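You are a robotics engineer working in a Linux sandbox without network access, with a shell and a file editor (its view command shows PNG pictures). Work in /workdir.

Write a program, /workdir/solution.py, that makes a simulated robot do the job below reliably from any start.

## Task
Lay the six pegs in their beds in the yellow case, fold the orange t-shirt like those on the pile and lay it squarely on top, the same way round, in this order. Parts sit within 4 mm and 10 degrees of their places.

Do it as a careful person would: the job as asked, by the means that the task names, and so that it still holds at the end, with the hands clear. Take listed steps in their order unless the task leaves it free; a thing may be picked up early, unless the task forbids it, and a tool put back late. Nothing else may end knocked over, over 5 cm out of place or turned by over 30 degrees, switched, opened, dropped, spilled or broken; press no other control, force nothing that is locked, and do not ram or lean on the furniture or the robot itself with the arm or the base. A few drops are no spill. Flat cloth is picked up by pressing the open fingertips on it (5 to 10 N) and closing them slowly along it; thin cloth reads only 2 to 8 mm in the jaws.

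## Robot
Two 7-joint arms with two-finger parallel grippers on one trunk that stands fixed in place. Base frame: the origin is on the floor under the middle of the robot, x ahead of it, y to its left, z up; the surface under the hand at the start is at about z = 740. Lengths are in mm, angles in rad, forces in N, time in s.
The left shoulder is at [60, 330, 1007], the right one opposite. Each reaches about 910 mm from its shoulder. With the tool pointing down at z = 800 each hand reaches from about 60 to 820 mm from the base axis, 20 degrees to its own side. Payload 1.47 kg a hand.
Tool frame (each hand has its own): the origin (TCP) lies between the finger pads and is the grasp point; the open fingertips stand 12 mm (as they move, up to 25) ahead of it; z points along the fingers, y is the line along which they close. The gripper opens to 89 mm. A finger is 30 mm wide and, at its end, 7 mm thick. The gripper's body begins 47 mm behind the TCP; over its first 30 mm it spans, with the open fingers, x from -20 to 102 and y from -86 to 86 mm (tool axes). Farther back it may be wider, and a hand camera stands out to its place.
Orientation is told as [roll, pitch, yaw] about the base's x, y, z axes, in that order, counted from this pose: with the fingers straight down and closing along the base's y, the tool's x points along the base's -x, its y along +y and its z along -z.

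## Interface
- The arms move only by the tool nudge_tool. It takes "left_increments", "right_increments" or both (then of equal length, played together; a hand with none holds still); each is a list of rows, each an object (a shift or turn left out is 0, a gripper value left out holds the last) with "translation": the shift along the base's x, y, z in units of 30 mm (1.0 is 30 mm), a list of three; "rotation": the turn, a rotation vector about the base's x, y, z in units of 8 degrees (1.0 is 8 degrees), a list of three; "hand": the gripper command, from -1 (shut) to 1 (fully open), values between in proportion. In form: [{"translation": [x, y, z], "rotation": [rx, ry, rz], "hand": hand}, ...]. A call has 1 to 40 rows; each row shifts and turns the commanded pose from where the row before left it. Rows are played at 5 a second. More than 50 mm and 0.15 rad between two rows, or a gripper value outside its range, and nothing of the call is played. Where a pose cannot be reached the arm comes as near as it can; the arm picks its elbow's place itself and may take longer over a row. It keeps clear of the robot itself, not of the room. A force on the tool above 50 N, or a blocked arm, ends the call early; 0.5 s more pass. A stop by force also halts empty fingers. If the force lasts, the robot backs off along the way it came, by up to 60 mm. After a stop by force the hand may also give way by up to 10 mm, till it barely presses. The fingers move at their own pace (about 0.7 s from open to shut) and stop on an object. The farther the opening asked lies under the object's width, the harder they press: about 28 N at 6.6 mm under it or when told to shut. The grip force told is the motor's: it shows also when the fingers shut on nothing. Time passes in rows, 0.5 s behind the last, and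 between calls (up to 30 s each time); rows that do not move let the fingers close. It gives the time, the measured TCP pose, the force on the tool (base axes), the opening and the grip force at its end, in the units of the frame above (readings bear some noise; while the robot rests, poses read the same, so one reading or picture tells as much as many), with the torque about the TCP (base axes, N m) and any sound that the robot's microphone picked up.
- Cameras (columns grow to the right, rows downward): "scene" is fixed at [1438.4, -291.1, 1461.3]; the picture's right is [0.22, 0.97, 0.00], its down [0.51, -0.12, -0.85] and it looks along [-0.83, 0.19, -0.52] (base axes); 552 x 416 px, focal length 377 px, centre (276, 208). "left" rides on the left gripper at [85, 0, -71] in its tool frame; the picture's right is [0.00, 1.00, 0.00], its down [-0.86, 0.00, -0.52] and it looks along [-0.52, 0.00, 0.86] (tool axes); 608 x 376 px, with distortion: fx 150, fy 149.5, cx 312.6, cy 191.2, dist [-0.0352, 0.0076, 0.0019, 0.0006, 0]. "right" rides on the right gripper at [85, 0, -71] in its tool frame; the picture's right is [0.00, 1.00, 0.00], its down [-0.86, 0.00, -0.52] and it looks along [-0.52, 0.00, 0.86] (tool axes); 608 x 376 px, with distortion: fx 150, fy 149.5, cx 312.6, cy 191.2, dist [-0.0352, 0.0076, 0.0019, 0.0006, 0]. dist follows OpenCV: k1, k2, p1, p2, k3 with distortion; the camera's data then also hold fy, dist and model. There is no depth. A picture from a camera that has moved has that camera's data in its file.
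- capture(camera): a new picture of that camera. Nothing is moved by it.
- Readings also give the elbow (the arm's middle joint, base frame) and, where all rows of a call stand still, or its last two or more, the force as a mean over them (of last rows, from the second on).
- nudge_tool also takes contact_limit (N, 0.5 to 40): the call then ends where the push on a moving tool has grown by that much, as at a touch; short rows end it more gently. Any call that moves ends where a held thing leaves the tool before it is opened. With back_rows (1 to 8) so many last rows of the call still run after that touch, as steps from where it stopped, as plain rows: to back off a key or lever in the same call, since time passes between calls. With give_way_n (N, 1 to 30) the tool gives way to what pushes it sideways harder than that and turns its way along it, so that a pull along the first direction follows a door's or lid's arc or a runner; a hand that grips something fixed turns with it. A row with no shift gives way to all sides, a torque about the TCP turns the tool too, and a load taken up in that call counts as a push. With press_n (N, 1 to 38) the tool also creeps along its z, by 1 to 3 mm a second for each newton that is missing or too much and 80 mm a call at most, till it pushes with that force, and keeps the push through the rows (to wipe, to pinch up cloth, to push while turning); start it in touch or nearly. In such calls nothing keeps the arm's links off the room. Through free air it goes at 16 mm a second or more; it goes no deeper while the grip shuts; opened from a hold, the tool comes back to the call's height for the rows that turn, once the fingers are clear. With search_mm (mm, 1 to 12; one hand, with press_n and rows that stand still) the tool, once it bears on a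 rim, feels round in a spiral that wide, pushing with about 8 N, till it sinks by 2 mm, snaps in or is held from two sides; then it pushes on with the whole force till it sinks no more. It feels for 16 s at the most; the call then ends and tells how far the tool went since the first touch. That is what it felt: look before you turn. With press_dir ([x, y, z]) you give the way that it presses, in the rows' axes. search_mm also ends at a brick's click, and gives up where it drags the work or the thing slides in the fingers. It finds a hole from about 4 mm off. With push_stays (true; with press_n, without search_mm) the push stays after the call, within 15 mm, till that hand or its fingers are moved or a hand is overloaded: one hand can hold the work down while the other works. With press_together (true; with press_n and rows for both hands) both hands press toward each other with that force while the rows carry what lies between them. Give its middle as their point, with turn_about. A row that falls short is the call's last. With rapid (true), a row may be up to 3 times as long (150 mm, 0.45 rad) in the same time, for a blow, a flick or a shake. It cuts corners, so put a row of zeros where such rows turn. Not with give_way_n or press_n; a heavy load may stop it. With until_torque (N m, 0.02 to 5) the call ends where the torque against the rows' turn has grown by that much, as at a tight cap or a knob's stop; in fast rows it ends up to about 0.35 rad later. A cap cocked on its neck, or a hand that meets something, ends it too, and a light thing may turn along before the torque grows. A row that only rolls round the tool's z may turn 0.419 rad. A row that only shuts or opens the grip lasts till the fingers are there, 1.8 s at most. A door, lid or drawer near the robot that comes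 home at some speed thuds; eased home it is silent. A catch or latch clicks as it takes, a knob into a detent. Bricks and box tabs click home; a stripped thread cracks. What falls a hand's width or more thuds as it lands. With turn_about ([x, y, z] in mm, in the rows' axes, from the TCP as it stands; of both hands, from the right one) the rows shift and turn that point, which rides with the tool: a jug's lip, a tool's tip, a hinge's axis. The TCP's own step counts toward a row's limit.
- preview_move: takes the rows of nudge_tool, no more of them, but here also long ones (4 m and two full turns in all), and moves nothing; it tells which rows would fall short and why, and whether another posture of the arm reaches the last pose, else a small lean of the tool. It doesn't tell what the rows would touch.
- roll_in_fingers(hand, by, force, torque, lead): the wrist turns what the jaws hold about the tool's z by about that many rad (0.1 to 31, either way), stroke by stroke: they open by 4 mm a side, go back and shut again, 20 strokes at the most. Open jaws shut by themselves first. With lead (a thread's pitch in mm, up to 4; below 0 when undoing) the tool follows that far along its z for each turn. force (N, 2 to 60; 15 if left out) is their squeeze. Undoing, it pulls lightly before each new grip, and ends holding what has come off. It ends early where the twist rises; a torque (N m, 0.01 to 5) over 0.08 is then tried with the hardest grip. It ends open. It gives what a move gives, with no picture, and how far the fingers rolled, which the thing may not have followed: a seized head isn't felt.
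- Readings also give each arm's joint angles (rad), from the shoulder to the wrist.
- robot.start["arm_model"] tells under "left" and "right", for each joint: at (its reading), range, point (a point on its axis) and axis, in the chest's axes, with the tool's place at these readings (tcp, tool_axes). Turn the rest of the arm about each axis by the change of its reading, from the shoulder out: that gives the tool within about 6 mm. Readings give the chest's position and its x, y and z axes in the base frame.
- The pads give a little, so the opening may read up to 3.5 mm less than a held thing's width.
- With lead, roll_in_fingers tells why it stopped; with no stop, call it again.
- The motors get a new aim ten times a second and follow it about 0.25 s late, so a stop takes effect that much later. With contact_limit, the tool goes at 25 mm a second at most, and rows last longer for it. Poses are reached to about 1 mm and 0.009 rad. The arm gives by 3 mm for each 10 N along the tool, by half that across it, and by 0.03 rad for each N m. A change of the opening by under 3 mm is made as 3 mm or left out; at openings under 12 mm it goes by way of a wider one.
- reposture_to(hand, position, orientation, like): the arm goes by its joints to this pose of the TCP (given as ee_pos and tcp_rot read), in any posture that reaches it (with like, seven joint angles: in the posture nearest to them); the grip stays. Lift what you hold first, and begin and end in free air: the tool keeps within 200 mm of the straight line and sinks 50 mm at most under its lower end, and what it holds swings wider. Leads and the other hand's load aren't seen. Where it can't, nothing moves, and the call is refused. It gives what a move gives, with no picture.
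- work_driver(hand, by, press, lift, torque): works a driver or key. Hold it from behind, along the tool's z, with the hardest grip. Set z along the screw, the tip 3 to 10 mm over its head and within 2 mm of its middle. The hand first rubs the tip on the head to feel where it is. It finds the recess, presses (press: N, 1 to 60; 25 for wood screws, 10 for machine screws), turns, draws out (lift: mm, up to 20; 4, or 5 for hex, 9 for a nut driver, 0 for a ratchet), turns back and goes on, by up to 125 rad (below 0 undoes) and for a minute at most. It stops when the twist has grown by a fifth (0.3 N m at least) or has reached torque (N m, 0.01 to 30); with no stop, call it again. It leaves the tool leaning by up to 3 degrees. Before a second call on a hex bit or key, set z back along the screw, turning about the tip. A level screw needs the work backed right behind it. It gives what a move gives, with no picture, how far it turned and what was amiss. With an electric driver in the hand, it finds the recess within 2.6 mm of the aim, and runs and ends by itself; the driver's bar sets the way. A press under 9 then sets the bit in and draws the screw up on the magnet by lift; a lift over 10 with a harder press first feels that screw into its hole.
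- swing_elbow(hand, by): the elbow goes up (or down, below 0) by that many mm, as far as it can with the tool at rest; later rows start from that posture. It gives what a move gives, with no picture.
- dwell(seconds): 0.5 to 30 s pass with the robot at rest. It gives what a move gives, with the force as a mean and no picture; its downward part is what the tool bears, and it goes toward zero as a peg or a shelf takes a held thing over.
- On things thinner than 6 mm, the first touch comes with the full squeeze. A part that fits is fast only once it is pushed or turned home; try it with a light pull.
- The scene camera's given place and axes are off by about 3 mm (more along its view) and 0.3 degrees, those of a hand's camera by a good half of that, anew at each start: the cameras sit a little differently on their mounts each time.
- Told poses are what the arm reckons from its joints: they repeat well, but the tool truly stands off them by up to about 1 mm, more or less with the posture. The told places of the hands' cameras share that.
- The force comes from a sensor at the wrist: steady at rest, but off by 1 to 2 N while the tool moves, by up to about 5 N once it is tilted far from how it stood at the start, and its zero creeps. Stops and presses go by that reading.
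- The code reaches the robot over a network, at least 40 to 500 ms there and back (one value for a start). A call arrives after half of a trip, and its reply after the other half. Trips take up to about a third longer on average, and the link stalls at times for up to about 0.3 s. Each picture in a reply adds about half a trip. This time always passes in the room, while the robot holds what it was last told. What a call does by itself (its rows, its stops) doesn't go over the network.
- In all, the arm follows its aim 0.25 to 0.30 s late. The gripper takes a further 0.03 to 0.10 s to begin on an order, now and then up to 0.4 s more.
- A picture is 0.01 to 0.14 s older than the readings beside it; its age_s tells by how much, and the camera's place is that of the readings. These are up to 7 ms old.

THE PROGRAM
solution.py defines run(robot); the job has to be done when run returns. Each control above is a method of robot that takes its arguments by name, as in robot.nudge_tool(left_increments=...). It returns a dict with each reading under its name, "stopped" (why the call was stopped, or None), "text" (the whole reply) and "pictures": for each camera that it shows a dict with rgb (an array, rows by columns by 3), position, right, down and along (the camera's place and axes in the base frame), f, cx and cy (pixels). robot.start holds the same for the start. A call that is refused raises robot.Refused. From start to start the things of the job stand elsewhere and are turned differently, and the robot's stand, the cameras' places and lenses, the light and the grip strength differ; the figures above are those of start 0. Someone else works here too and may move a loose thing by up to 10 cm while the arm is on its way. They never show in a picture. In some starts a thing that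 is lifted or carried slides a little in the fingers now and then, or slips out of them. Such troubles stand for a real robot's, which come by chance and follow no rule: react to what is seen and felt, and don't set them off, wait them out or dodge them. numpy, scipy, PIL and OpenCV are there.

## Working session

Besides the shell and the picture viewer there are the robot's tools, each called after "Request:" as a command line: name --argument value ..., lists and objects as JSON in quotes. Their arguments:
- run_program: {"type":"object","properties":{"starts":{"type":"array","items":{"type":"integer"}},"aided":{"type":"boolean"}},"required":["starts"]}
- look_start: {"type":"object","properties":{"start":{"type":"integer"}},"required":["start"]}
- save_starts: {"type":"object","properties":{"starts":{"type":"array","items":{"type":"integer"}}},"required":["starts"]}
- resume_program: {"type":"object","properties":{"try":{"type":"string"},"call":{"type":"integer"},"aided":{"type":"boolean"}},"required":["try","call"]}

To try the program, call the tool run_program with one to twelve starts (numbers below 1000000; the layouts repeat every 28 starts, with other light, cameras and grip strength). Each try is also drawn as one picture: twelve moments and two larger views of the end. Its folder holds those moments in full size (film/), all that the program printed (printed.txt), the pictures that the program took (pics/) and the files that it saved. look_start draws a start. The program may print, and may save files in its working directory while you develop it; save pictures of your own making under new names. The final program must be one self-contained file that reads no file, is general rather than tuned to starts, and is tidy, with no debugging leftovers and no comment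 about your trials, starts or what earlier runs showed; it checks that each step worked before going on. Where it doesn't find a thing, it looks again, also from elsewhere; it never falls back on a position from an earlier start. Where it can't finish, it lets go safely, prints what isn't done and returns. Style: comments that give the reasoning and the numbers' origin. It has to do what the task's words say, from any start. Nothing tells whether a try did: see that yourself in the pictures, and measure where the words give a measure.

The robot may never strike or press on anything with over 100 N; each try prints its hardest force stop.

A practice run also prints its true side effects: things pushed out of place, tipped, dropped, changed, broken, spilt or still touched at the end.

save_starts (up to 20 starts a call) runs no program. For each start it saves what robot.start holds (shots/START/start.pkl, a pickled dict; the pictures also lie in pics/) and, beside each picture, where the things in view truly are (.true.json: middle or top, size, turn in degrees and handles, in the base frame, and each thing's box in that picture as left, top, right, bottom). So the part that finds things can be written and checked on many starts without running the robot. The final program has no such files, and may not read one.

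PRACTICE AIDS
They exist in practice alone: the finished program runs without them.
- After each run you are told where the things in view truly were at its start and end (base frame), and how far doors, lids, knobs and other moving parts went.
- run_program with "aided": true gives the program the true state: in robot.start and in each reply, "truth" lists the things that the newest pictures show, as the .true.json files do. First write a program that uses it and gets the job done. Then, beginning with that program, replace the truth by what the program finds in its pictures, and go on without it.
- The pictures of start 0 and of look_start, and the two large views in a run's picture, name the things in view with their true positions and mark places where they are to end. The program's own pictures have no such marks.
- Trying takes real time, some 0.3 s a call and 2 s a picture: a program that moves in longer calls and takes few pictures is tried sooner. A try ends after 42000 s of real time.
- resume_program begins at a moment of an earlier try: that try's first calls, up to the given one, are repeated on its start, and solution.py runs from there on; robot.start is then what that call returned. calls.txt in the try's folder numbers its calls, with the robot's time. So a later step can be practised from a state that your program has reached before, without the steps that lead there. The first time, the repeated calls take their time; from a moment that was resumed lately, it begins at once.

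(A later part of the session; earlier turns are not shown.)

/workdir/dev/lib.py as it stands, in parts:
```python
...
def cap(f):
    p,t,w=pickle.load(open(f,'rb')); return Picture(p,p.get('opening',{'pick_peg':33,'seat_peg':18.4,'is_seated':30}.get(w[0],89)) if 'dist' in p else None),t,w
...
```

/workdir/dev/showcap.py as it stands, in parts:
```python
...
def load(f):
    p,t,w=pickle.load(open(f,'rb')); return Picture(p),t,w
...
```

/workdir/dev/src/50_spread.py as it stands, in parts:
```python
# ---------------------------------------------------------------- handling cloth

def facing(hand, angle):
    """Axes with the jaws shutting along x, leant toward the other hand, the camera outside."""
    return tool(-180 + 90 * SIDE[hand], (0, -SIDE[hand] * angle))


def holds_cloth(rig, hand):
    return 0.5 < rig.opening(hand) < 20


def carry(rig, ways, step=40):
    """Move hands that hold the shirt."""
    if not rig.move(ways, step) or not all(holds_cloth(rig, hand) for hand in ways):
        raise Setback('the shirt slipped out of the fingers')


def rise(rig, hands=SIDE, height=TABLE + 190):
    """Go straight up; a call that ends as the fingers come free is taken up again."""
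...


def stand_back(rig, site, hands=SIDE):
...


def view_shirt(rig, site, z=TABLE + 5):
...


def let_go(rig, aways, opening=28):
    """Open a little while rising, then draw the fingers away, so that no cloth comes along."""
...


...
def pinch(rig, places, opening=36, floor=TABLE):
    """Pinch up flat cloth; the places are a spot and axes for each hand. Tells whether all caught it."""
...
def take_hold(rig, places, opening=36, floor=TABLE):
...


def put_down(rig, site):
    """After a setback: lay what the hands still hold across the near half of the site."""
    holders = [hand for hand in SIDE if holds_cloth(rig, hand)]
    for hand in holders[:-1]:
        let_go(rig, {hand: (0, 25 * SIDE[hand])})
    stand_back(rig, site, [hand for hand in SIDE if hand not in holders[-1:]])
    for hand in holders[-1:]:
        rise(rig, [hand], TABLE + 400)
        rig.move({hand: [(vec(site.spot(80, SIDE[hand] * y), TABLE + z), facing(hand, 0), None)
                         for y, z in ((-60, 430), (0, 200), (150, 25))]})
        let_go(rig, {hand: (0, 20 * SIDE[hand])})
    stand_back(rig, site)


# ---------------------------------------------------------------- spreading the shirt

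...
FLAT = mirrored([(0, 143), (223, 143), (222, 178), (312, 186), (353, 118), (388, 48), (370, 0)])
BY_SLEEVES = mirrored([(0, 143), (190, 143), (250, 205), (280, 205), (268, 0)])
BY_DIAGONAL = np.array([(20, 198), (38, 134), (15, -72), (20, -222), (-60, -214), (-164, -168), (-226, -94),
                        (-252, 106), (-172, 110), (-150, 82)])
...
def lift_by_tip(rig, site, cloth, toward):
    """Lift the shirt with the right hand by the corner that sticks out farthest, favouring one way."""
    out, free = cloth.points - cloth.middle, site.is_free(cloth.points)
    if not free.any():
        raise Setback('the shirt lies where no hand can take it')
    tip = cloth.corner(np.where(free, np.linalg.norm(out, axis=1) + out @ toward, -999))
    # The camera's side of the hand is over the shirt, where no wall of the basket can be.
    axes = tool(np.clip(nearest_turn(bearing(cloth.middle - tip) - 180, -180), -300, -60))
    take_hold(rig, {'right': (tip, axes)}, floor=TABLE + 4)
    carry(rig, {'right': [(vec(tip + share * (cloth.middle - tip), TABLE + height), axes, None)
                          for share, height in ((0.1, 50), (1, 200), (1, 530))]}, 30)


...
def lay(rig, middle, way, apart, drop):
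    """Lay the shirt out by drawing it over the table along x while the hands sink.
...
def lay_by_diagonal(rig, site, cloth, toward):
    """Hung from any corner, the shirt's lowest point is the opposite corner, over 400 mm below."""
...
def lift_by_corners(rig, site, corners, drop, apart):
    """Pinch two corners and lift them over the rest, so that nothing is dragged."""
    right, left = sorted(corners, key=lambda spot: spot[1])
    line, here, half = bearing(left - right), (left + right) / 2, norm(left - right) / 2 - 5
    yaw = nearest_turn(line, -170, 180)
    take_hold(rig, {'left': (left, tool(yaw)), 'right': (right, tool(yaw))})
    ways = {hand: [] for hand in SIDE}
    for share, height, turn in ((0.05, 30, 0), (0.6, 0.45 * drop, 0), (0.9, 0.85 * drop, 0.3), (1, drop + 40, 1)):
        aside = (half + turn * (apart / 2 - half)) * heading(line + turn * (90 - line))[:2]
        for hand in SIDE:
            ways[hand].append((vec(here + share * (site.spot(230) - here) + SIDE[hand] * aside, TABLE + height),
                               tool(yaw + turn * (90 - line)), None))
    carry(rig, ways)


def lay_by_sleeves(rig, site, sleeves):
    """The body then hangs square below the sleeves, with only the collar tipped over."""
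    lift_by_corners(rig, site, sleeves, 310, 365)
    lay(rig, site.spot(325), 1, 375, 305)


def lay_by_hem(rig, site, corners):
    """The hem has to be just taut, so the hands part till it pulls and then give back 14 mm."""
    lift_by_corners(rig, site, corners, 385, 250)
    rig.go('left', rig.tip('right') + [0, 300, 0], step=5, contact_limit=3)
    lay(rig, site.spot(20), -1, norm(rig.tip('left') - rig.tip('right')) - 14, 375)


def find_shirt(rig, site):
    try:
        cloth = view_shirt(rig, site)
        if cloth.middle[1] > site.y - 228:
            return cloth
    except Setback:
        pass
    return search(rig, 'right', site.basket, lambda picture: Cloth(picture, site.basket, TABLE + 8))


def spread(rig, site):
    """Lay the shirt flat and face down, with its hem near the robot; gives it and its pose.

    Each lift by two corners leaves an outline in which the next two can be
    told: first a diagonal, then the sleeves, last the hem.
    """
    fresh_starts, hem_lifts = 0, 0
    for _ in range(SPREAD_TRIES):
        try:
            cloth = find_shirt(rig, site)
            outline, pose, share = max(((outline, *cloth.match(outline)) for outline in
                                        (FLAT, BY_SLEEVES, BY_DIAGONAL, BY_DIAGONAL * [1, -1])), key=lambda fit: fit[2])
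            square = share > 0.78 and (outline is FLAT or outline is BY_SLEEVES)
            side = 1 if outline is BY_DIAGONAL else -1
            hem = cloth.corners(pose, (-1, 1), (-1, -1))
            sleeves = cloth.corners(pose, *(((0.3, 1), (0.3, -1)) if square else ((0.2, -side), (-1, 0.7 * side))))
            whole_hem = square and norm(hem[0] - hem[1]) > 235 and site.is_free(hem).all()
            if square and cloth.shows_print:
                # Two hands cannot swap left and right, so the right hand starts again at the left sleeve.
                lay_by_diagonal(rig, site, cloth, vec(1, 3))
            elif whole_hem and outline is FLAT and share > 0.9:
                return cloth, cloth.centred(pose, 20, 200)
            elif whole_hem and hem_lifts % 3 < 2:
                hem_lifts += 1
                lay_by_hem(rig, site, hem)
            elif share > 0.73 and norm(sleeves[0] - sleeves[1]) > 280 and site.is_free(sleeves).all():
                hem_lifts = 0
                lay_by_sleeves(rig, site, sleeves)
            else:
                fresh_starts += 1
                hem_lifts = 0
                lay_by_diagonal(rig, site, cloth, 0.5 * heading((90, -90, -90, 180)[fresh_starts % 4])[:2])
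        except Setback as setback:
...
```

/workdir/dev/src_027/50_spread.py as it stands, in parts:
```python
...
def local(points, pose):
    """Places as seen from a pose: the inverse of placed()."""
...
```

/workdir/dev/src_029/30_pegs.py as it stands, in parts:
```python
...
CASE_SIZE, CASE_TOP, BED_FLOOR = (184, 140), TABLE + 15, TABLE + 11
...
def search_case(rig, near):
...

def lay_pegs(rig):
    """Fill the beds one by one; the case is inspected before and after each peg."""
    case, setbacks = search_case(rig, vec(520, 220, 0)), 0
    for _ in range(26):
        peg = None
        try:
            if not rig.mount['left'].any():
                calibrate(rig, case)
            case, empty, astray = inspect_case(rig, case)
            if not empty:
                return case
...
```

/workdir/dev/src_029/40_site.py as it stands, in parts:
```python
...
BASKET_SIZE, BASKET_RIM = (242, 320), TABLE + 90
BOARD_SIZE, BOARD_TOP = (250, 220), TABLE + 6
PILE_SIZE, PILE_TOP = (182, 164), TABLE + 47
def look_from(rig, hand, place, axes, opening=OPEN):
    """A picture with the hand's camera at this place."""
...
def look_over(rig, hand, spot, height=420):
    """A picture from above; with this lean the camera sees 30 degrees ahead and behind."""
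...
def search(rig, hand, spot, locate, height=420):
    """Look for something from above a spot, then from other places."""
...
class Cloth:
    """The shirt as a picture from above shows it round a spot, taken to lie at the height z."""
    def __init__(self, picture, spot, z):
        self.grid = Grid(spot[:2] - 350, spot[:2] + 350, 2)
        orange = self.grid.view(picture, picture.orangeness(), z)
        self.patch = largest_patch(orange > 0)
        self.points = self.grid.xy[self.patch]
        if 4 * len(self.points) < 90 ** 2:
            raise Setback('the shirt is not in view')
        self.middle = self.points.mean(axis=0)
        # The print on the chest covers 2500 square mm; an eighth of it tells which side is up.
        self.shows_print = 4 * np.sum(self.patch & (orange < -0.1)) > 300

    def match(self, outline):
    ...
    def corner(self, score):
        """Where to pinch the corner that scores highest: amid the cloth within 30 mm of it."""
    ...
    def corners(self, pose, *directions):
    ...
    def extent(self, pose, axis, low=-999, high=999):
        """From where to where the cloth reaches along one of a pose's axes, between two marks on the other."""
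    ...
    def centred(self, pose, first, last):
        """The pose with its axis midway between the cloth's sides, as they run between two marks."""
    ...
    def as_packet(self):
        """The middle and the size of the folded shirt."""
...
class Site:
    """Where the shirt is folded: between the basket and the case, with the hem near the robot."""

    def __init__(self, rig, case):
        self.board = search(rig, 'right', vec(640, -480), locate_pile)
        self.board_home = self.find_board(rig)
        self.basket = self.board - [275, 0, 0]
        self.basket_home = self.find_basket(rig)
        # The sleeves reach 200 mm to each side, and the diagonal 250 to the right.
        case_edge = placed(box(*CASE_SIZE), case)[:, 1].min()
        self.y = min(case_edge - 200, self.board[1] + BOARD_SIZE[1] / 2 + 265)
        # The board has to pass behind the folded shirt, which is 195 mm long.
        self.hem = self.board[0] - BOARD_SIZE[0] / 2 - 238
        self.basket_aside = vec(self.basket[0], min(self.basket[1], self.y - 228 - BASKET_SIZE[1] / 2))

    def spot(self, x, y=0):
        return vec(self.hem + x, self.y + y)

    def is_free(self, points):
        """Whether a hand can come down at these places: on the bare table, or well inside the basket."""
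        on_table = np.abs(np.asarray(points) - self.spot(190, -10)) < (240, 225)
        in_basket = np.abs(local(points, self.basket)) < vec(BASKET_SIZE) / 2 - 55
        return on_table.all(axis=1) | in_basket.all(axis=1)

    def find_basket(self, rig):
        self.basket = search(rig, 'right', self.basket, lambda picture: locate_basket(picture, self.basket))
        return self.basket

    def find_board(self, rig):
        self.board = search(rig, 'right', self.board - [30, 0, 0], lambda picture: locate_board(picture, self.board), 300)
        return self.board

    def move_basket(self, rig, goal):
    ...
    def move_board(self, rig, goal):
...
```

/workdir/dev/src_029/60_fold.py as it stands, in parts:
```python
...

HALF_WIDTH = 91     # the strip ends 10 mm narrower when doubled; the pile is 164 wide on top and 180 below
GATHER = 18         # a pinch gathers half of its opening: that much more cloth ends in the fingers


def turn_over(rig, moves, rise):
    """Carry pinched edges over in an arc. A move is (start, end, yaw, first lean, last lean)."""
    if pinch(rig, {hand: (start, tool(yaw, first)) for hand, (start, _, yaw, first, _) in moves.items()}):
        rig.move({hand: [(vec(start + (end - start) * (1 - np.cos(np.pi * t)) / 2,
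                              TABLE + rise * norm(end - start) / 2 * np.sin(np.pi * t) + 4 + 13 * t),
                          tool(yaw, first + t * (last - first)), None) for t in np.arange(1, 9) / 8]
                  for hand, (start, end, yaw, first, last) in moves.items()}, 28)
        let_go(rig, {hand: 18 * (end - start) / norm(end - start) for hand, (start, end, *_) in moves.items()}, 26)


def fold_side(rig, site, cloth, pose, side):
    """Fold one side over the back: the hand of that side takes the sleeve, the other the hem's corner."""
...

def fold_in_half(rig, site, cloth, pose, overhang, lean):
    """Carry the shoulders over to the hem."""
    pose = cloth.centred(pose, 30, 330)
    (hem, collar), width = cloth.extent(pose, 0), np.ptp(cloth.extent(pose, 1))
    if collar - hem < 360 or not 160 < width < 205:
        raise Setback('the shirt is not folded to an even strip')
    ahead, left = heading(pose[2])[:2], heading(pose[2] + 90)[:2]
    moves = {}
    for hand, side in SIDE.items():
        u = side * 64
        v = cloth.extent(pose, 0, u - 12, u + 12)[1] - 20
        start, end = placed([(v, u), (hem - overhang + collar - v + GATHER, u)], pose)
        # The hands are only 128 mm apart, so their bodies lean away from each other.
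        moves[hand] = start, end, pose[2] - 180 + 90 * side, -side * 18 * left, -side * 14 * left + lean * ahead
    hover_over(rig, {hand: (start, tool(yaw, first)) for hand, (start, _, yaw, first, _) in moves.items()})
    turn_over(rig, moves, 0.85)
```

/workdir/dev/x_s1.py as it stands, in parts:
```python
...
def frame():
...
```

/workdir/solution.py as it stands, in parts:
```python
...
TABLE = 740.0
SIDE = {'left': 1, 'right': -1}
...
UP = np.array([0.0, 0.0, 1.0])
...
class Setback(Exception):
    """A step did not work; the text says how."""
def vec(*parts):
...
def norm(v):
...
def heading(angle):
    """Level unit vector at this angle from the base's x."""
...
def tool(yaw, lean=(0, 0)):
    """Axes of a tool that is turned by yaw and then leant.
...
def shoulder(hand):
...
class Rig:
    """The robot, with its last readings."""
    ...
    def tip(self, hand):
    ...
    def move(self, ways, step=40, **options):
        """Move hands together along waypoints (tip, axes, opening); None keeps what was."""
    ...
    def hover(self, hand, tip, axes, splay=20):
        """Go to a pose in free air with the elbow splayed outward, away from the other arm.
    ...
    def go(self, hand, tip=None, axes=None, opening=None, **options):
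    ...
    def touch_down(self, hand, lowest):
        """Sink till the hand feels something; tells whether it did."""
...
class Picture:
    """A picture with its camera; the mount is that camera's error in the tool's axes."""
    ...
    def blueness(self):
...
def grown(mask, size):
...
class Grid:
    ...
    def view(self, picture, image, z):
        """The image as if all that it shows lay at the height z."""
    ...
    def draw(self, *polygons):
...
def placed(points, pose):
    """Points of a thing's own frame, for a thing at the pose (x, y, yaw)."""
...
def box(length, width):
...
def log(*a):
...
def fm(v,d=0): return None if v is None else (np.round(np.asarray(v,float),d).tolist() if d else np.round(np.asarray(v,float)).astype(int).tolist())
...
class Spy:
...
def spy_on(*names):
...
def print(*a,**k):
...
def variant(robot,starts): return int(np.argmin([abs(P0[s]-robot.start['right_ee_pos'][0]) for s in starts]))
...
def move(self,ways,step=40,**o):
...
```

```bash
cd /workdir && python3 - <<'E'
def sub(p,a,b,new):
    s=open(p).read(); i=s.index(a); j=s.index(b,i) if b else len(s)
    open(p,'w').write(s[:i]+new+s[j:])
def rep(p,a,b):
    s=open(p).read(); assert s.count(a)==1,(p,a,s.count(a)); open(p,'w').write(s.replace(a,b))

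p='dev/src/40_site.py'
rep(p,'''        # The print on the chest covers 2500 square mm; an eighth of it tells which side is up.
        self.shows_print = 4 * np.sum(self.patch & (orange < -0.1)) > 300
''','''        self.print = self.grid.xy[self.patch & (orange < -0.1)]
        # The print on the chest covers 2500 square mm; an eighth of it tells which side is up.
        self.face_up = 4 * len(self.print) > 300
''')
sub(p,'    def __init__(self, rig, case):','    def find_basket','''    def __init__(self, rig, case):
        self.case = case
        self.board = search(rig, 'right', vec(640, -480), locate_pile)
        self.board_home = self.find_board(rig)
        self.basket = self.board - [275, 0, 0]
        self.basket_home = self.find_basket(rig)
        # The sleeves reach 200 mm to each side, and the diagonal 250 to the right.
        case_edge = placed(box(*CASE_SIZE), case)[:, 1].min()
        self.y = min(case_edge - 200, self.board[1] + BOARD_SIZE[1] / 2 + 265)
        # The board has to pass behind the folded shirt, which is 195 mm long.
        self.hem = self.board[0] - BOARD_SIZE[0] / 2 - 238
        self.basket_aside = vec(self.basket[0], min(self.basket[1], self.y - 228 - BASKET_SIZE[1] / 2))

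    def spot(self, x, y=0):
        return vec(self.hem + x, self.y + y)

    def is_free(self, points):
        """Whether a hand can come down at these places: on the bare table, or well inside the basket."""
        def within(pose, size, margin):
            return np.all(np.abs(local(points, pose)) < vec(size) / 2 + margin, axis=1)

        on_table = within(vec(self.spot(190, -15), 0), (480, 480), 0)
        on_table &= ~within(self.basket, BASKET_SIZE, 30) & ~within(self.case, CASE_SIZE, 25)
        return on_table | within(self.basket, BASKET_SIZE, -55)

    def board_is_home(self):
        return norm(self.board[:2] - self.board_home[:2]) < 40

''')

p='dev/src/50_spread.py'
sub(p,'def put_down','# ------','''def put_down(rig, site):
    """Lay what the hands still hold across the near half of the site, and stand back."""
    holders = [hand for hand in SIDE if holds_cloth(rig, hand)]
    for hand in holders[:-1]:
        let_go(rig, {hand: (0, 25 * SIDE[hand])})
    stand_back(rig, site, [hand for hand in SIDE if hand not in holders[-1:]])
    for hand in holders[-1:]:
        rise(rig, [hand], TABLE + 400)
        rig.move({hand: [(vec(site.spot(80, SIDE[hand] * y), TABLE + z), facing(hand, 0), None)
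                         for y, z in ((-60, 430), (0, 200), (150, 25))]})
        let_go(rig, {hand: (0, 20 * SIDE[hand])})
    stand_back(rig, site)


''')
rep(p,'''    out, free = cloth.points - cloth.middle, site.is_free(cloth.points)
''','''    out = cloth.points - cloth.middle
    # Farther than 740 mm from its shoulder the hand leans too much to catch a corner.
    free = site.is_free(cloth.points) & (np.linalg.norm(cloth.points - shoulder('right')[:2], axis=1) < 740)
''')
rep(p,'''    right, left = sorted(corners, key=lambda spot: spot[1])
''','''    right, left = sorted(corners, key=lambda spot: spot[1])
    if norm(left - right) < 0.78 * apart or not site.is_free(corners).all():
        raise Setback('two corners of the shirt are not there to be taken')
''')
sub(p,'def lay_by_sleeves',None,'''def lay_by_sleeves(rig, site, sleeves):
    """The body then hangs square below the sleeves, with only the collar tipped over."""
    lift_by_corners(rig, site, sleeves, 310, 365)
    lay(rig, site.spot(325), 1, 375, 305)


def lay_by_hem(rig, site, corners):
    """The hem has to be just taut, so the hands part till it pulls and then give back 14 mm."""
    lift_by_corners(rig, site, corners, 385, 250)
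    rig.go('left', rig.tip('right') + [0, 300, 0], step=5, contact_limit=3)
    lay(rig, site.spot(20), -1, norm(rig.tip('left') - rig.tip('right')) - 14, 375)


def find_shirt(rig, site):
    try:
        cloth = view_shirt(rig, site)
        if cloth.middle[1] > site.y - 228:
            return cloth
    except Setback:
        pass
    return search(rig, 'right', site.basket, lambda picture: Cloth(picture, site.basket, TABLE + 8))


def recognise(rig, site, least, *outlines):
    """The shirt, with the outline that fits it best, its pose and how well it fits."""
    cloth = view_shirt(rig, site)
    outline, pose, share = max(((outline, *cloth.match(outline)) for outline in outlines), key=lambda fit: fit[2])
    if share < least:
        raise Setback('the shirt has not come to lie as it should')
    return cloth, outline, pose, share


def spread(rig, site, attempt):
    """Lay the shirt flat and face down, with its hem near the robot; gives it and its pose.

    Each lift by two corners leaves an outline in which the next two can be
    told: first a diagonal, then the sleeves, last the hem.
    """
    cloth = find_shirt(rig, site)
    # Each attempt favours another side. Two hands cannot swap left and right, so
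    # a shirt that lies flat and face up is turned by starting at the left of its hem.
    toward = 0.5 * heading((90, -90, 180, -45)[attempt % 4])[:2]
    lay_by_diagonal(rig, site, cloth, vec(-3, 2) if cloth.face_up and cloth.match(FLAT)[1] > 0.85 else toward)
    cloth, outline, pose, _ = recognise(rig, site, 0.68, BY_DIAGONAL, BY_DIAGONAL * [1, -1], BY_SLEEVES)
    if outline is not BY_SLEEVES:
        side = 1 if outline is BY_DIAGONAL else -1
        lay_by_sleeves(rig, site, cloth.corners(pose, (0.2, -side), (-1, 0.7 * side)))
    for lift in range(4):
        cloth, outline, pose, share = recognise(rig, site, 0.78, FLAT, BY_SLEEVES)
        if outline is FLAT and cloth.face_up:
            raise Setback('the shirt lies face up')
        if outline is FLAT and share > 0.9:
            return cloth, cloth.centred(pose, 20, 200)
        if lift < 3:
            lay_by_hem(rig, site, cloth.corners(pose, (-1, 1), (-1, -1)))
    raise Setback('the shirt does not come to lie flat')


''')

p='dev/src/60_fold.py'
rep(p,"HALF_WIDTH = 91     # the strip ends 10 mm narrower when doubled; the pile is 164 wide on top and 180 below\n",
"HALF_WIDTH = 90     # to the creases; rounded over them, the strip is as wide as the pile\n")
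rep(p,"def turn_over(rig, moves, rise):","def turn_over(rig, moves, arch):")
rep(p,"TABLE + rise * norm","TABLE + arch * norm")
rep(p,'''def fold_in_half(rig, site, cloth, pose, overhang, lean):
    """Carry the shoulders over to the hem."""''','''def fold_in_half(rig, site, cloth, pose):
    """Carry the shoulders over, to 22 mm beyond the hem: the bend takes up that much of the length."""''')
rep(p,"(hem - overhang + collar","(hem - 22 + collar")
rep(p,"+ lean * ahead","+ 12 * ahead")
rep(p,'''    turn_over(rig, moves, 0.85)
''','''    turn_over(rig, moves, 0.85)
    cloth = view_shirt(rig, site, TABLE + 14)
    if not cloth.face_up or max(abs(cloth.as_packet()[1] - FOLDED)) > 32:
        raise Setback('the shirt is not folded in half')
''')
rep(p,"GATHER = 18 ","FOLDED = vec(195, 176)   # a shirt of the pile, over its bulging sides\nGATHER = 18 ")

open('dev/src/70_job.py','w').write('''# ---------------------------------------------------------------- onto the pile

def landing(length):
    """The hands' way over the pile: ahead of its middle, and above its top.

    The collar comes down on the near edge and stays there while the hands sink
    and go on. They end 35 mm short of the far edge, for the pinch lets out that much.
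    """
    return (-137, length + 15), (-68, length - 55), (5, 80), (38, 40), (57, 20)


def lay_on_pile(rig, cloth, pile):
    """Hang the folded shirt by its bend, which also straightens it, and lay it down collar first."""
    pose, (length, _) = cloth.as_packet()

    def place(hand, frame, ahead):
        """The hands are only 122 mm apart, so their bodies lean away from each other."""
        side = SIDE[hand]
        return (placed([(ahead, 61 * side)], frame)[0],
                tool(frame[2] - 180 + 90 * side, -13 * side * heading(frame[2] + 90)[:2]))

    def follow(frame, floor, stations, step):
        carry(rig, {hand: [(vec(spot, floor + z), axes, None) for ahead, z in stations
                           for spot, axes in [place(hand, frame, ahead)]] for hand in SIDE}, step)

    take_hold(rig, {hand: place(hand, pose, cloth.extent(pose, 0, 61 * side - 15, 61 * side + 15)[1] - 14)
                    for hand, side in SIDE.items()}, 40)
    follow(pose, TABLE, [(length / 2 - 14, 25), (length / 2 - 34, 120), (length / 2 - 40, length + 30)], 28)
    follow(pile, PILE_TOP, landing(length), 20)
    # The opened fingers comb out over the bend before they rise.
    rig.move({hand: [(rig.tip(hand) + ahead * heading(pile[2]) + up * UP, rig.axes(hand), 34) for ahead, up in
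                     ((0, 1), (0, 2), (0, 3), (15, 5), (30, 6), (45, 8), (55, 40))] for hand in SIDE})


def stack(rig, site):
    """Bring the pile behind the folded shirt, where both hands reach it, and lay the shirt on it; gives its pose."""
    site.move_basket(rig, site.basket_aside)
    site.board_home = site.find_board(rig)
    site.move_board(rig, vec(site.board[0], min(site.y + 60, -60), 0))
    stand_back(rig, site)
    pile = search(rig, 'left', site.board[:2] - [60, 0], locate_pile, 330)
    lay_on_pile(rig, view_shirt(rig, site, TABLE + 14), pile)
    return pile


def inspect_stack(rig, site, pile):
    """Hold the shirt on the pile to the measures of a neat fold, less 5 mm for the measurement."""
    stand_back(rig, site)
    picture = look_over(rig, 'left', pile[:2] - [20, 0], 360)
    stand_back(rig, site)
    cloth = Cloth(picture, pile, PILE_TOP + 14)
    pose, size = cloth.as_packet()
    if max(abs(size - FOLDED)) > 20:
        raise Setback('the shirt is not folded to the size of the pile')
    for axis in (0, 1):
        marks = np.arange(10, size[1 - axis] - 10, 8) - size[1 - axis] / 2
        edges = np.median([cloth.extent(pose, axis, mark - 4, mark + 4) for mark in marks], axis=0)
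        if max(abs(cloth.extent(pose, axis) - edges)) > 11:
            raise Setback('something sticks out of the folded shirt')
        if max(abs(cloth.extent(pile, axis) - FOLDED[axis] / 2 * vec(-1, 1))) > 20:
            raise Setback("the shirt does not lie along the pile's edges")
    # The pile shows beside the shirt if it was moved meanwhile.
    bare = (cloth.grid.view(picture, picture.blueness(), PILE_TOP) > 0.15) & ~grown(cloth.patch, 25)
    if np.sum(bare & cloth.grid.draw(placed(box(340, 280), pile))) > 60:
        raise Setback('the shirt does not cover the pile')
    # On a flat shirt the print begins 105 mm below the collar, so a tucked collar shows as less.
    motif = local(cloth.print, pose)
    if not cloth.face_up or abs(motif[:, 1].mean()) > 18 or np.percentile(motif[:, 0], 1) + size[0] / 2 < 90:
        raise Setback('the collar does not show in the middle')


def take_off_board(rig, site, cloth):
    """Lift the shirt by a place well inside it; how high that lies is felt."""
    inner = cloth.grid.xy[~grown(~cloth.patch, 35)]
    spot = min(inner, key=lambda place: norm(place - shoulder('right')[:2]), default=cloth.middle)
    rig.hover('right', vec(spot, TABLE + 190), tool(-180))
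    rig.go('right', vec(spot, PILE_TOP + 50), tool(-180), 36)
    rig.touch_down('right', TABLE)
    pinch(rig, {'right': (spot, tool(-180))}, floor=rig.tip('right')[2] - 6)
    put_down(rig, site)


def clear_site(rig, site):
    """Before another attempt: the shirt goes back on the table, and the board to its place."""
    put_down(rig, site)
    if not site.board_is_home():
        for _ in range(3):
            cloth = view_shirt(rig, site, PILE_TOP)
            if cloth.points[:, 0].max() < site.board[0] - BOARD_SIZE[0] / 2:
                return site.move_board(rig, site.board_home)
            take_off_board(rig, site, cloth)
        raise Setback('the shirt does not come off the pile')


def fold_and_stack(rig, site):
    """After a setback the shirt is spread out anew; what is laid on the pile for the third time stays there."""
    laid = 0
    for attempt in range(9):
        try:
            clear_site(rig, site)
            site.move_basket(rig, site.basket_aside)
            cloth, pose = spread(rig, site, attempt)
            for side in (1, -1):
                cloth = fold_side(rig, site, cloth, pose, side)
            fold_in_half(rig, site, cloth, pose)
            pile = stack(rig, site)
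            laid += 1
            return inspect_stack(rig, site, pile)
        except Setback as setback:
            if laid == 3 or attempt == 8:
                raise
            print('Trying again:', setback)


# ---------------------------------------------------------------- the job

def run(robot):
    rig = Rig(robot)
    undone = ['laying the pegs in the case', 'folding the shirt neatly onto the pile', 'putting things back']
    try:
        # The left arm works at the case, so the right one waits in front of its own shoulder.
        rig.move({'left': [(vec(500, 270, 1050), tool(-270), None)], 'right': [(vec(480, -330, 1080), tool(-180), None)]})
        case = lay_pegs(rig, vec(520, 220, 0))
        undone.pop(0)
        rig.go('left', vec(450, 280, 1050), tool(-180))
        site = Site(rig, case)
        try:
            fold_and_stack(rig, site)
            undone.pop(0)
        except Setback as setback:
            print('Giving up:', setback)
            put_down(rig, site)
        site.move_board(rig, site.board_home)
        site.move_basket(rig, site.basket_home)
        stand_back(rig, site)
        # The shirt was swung about beside the case, so the pegs are looked over once more.
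        lay_pegs(rig, case)
        stand_back(rig, site)
        undone.pop()
    except Setback as setback:
        print('Giving up:', setback)
        rise(rig)
    print('Not done: ' + '; '.join(undone) if undone else 'Done.')
''')
p='dev/src/30_pegs.py'
rep(p,"def lay_pegs(rig):","def lay_pegs(rig, near):")
rep(p,"search_case(rig, vec(520, 220, 0)), 0","search_case(rig, near), 0")
E
cat > dev/x_f1.py <<'E'
STARTS=[3,5,7,9,11,13,14,15,16,18,20,21]
spy_on('find_lowest','take_lowest','locate_basket','locate_pile','locate_board')
V=[0]
_match=Cloth.match
def match(self,o):
    r=_match(self,o)
    if r[1]>0.6: log('    match',len(o),fm(o[0]),fm(r[0]),round(float(r[1]),3),self.face_up)
    return r
Cloth.match=match
_site=Site.__init__
def site_init(self,rig,case): _site(self,rig,case); log('site',self.hem,self.y)
Site.__init__=site_init
_landing=landing
def landing(L):
    if V[0]%2==0: return _landing(L)
    return (-160,L+10),(-150,L-22),(-75,L-33),(-20,120),(10,80),(38,40),(57,20)
_lay=lay_on_pile
def lay_on_pile(rig,cloth,pile):
    pose,size=cloth.as_packet(); log('   package',fm(pose,1),fm(size),'V%d'%(V[0]%2)); _lay(rig,cloth,pile)
_insp=inspect_stack; N=[0]
def inspect_stack(rig,site,pile):
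    N[0]+=1; err=None
    try: _insp(rig,site,pile)
    except Setback as e: err=e
    import glob,pickle
    d,_,_=pickle.load(open(sorted(glob.glob('cap_*.pkl'))[-1],'rb'))
    pose,size=Cloth(Picture(d,89,rig.mount['left']),pile,PILE_TOP+14).as_packet()
    log('   RESULT',err,fm(pose-pile,1),fm(size),THINGS.get('orange t-shirt'),THINGS.get('folded blue t-shirt'))
    rig.hover('right',vec(pile[0]-20,pile[1]-190,TABLE+220),facing('right',50))
    look_from(rig,'right',vec(pile[0]-20,pile[1]-250,TABLE+105),facing('right',75))
    stand_back(rig,site)
    if N[0]==1 and V[0] in (0,1,2,3): raise Setback('forced')
    if N[0]==1 and err: raise err
_run=run
def run(robot):
    V[0]=variant(robot,STARTS); log('variant',V[0])
    try: _run(Spy(robot))
    except Exception:
        import traceback; log(traceback.format_exc())
E
sh dev/build.sh dev/x_f1.py; python3 -m pyflakes solution.py 2>/dev/null | head; grep -n "shows_print" solution.py; nproc; free -g | head -2
```

```text
2
               total        used        free      shared  buff/cache   available
Mem:               3           0           3           0           0           3
```

```bash
cd /workdir && cat > dev/ed.py <<'E'
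def sub(p,a,b,new):
    p='/workdir/dev/src/'+p; s=open(p).read(); i=s.index(a); j=s.index(b,i) if b else len(s)
    open(p,'w').write(s[:i]+new+s[j:])
def rep(p,a,b):
    p='/workdir/dev/src/'+p; s=open(p).read(); assert s.count(a)==1,(p,a,s.count(a)); open(p,'w').write(s.replace(a,b))
E
python3 - <<'E'
exec(open('/workdir/dev/ed.py').read())
p='50_spread.py'
rep(p,'''    if norm(left - right) < 0.78 * apart or not site.is_free(corners).all():
        raise Setback('two corners of the shirt are not there to be taken')
''','''    if not site.is_free(corners).all():
        raise Setback('a corner of the shirt lies where no hand can take it')
''')
rep(p,'''    lift_by_corners(rig, site, sleeves, 310, 365)
''','''    if norm(sleeves[0] - sleeves[1]) < 280:
        raise Setback('a sleeve is tucked in')
    lift_by_corners(rig, site, sleeves, 310, 365)
''')
rep(p,'''        if outline is FLAT and share > 0.9:
''','''        hem = cloth.corners(pose, (-1, 1), (-1, -1))
        if norm(hem[0] - hem[1]) < 235:
            raise Setback('a corner of the hem is tucked in')
        if outline is FLAT and share > 0.9:
''')
rep(p,"lay_by_hem(rig, site, cloth.corners(pose, (-1, 1), (-1, -1)))","lay_by_hem(rig, site, hem)")
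rep('40_site.py',"self.board_home[:2]) < 40","self.board_home[:2]) < 25")
rep('70_job.py','''    site.board_home = site.find_board(rig)
''','''    site.find_board(rig)
    if not site.board_is_home():    # someone has moved it, and there it is to be put back
        site.board_home = site.board
''')
E
cat > tmp/t6.py <<'E'
exec(open('/workdir/dev/lib.py').read())
import re
run=sys.argv[1]
def stand_back(*a): pass
for s in sys.argv[2:]:
    log=open(f'runs/{run}_start{s}/log.txt').read().split('\n')
    k=[i for i,l in enumerate(log) if 'RESULT' in l][-1]
    caps=[(i,int(l[1:].split()[0]),l.split()[2]) for i,l in enumerate(log) if re.match(r'#\d+ cap',l)]
    p,t,w=cap(f'runs/{run}_start{s}/cap_{[n for i,n,_ in caps if i<k][-1]:03d}.pkl')
    look_over=lambda *a:p
    blue=eval('{'+log[k].split('} {')[1]); pile=vec(blue['centre'][:2],blue['yaw']-90)
    for shift in (0,20):
        try: inspect_stack(None,None,pile+[shift,0,0]); print(s,shift,'ok')
        except Setback as e: print(s,shift,e)
E
python3 tmp/t6.py 029 17 26 4 24 6 8 2 10 12; sh dev/build.sh dev/x_f1.py
```

```text
17 0 the shirt does not lie along the pile's edges
17 20 ok
26 0 the shirt does not lie along the pile's edges
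26 20 ok
4 0 ok
4 20 the shirt does not lie along the pile's edges
24 0 ok
24 20 the shirt does not lie along the pile's edges
6 0 ok
6 20 ok
8 0 the shirt is not folded to the size of the pile
8 20 the shirt is not folded to the size of the pile
2 0 ok
2 20 ok
10 0 the shirt does not lie along the pile's edges
10 20 the collar does not show in the middle
12 0 the shirt is not folded to the size of the pile
12 20 the shirt is not folded to the size of the pile
```

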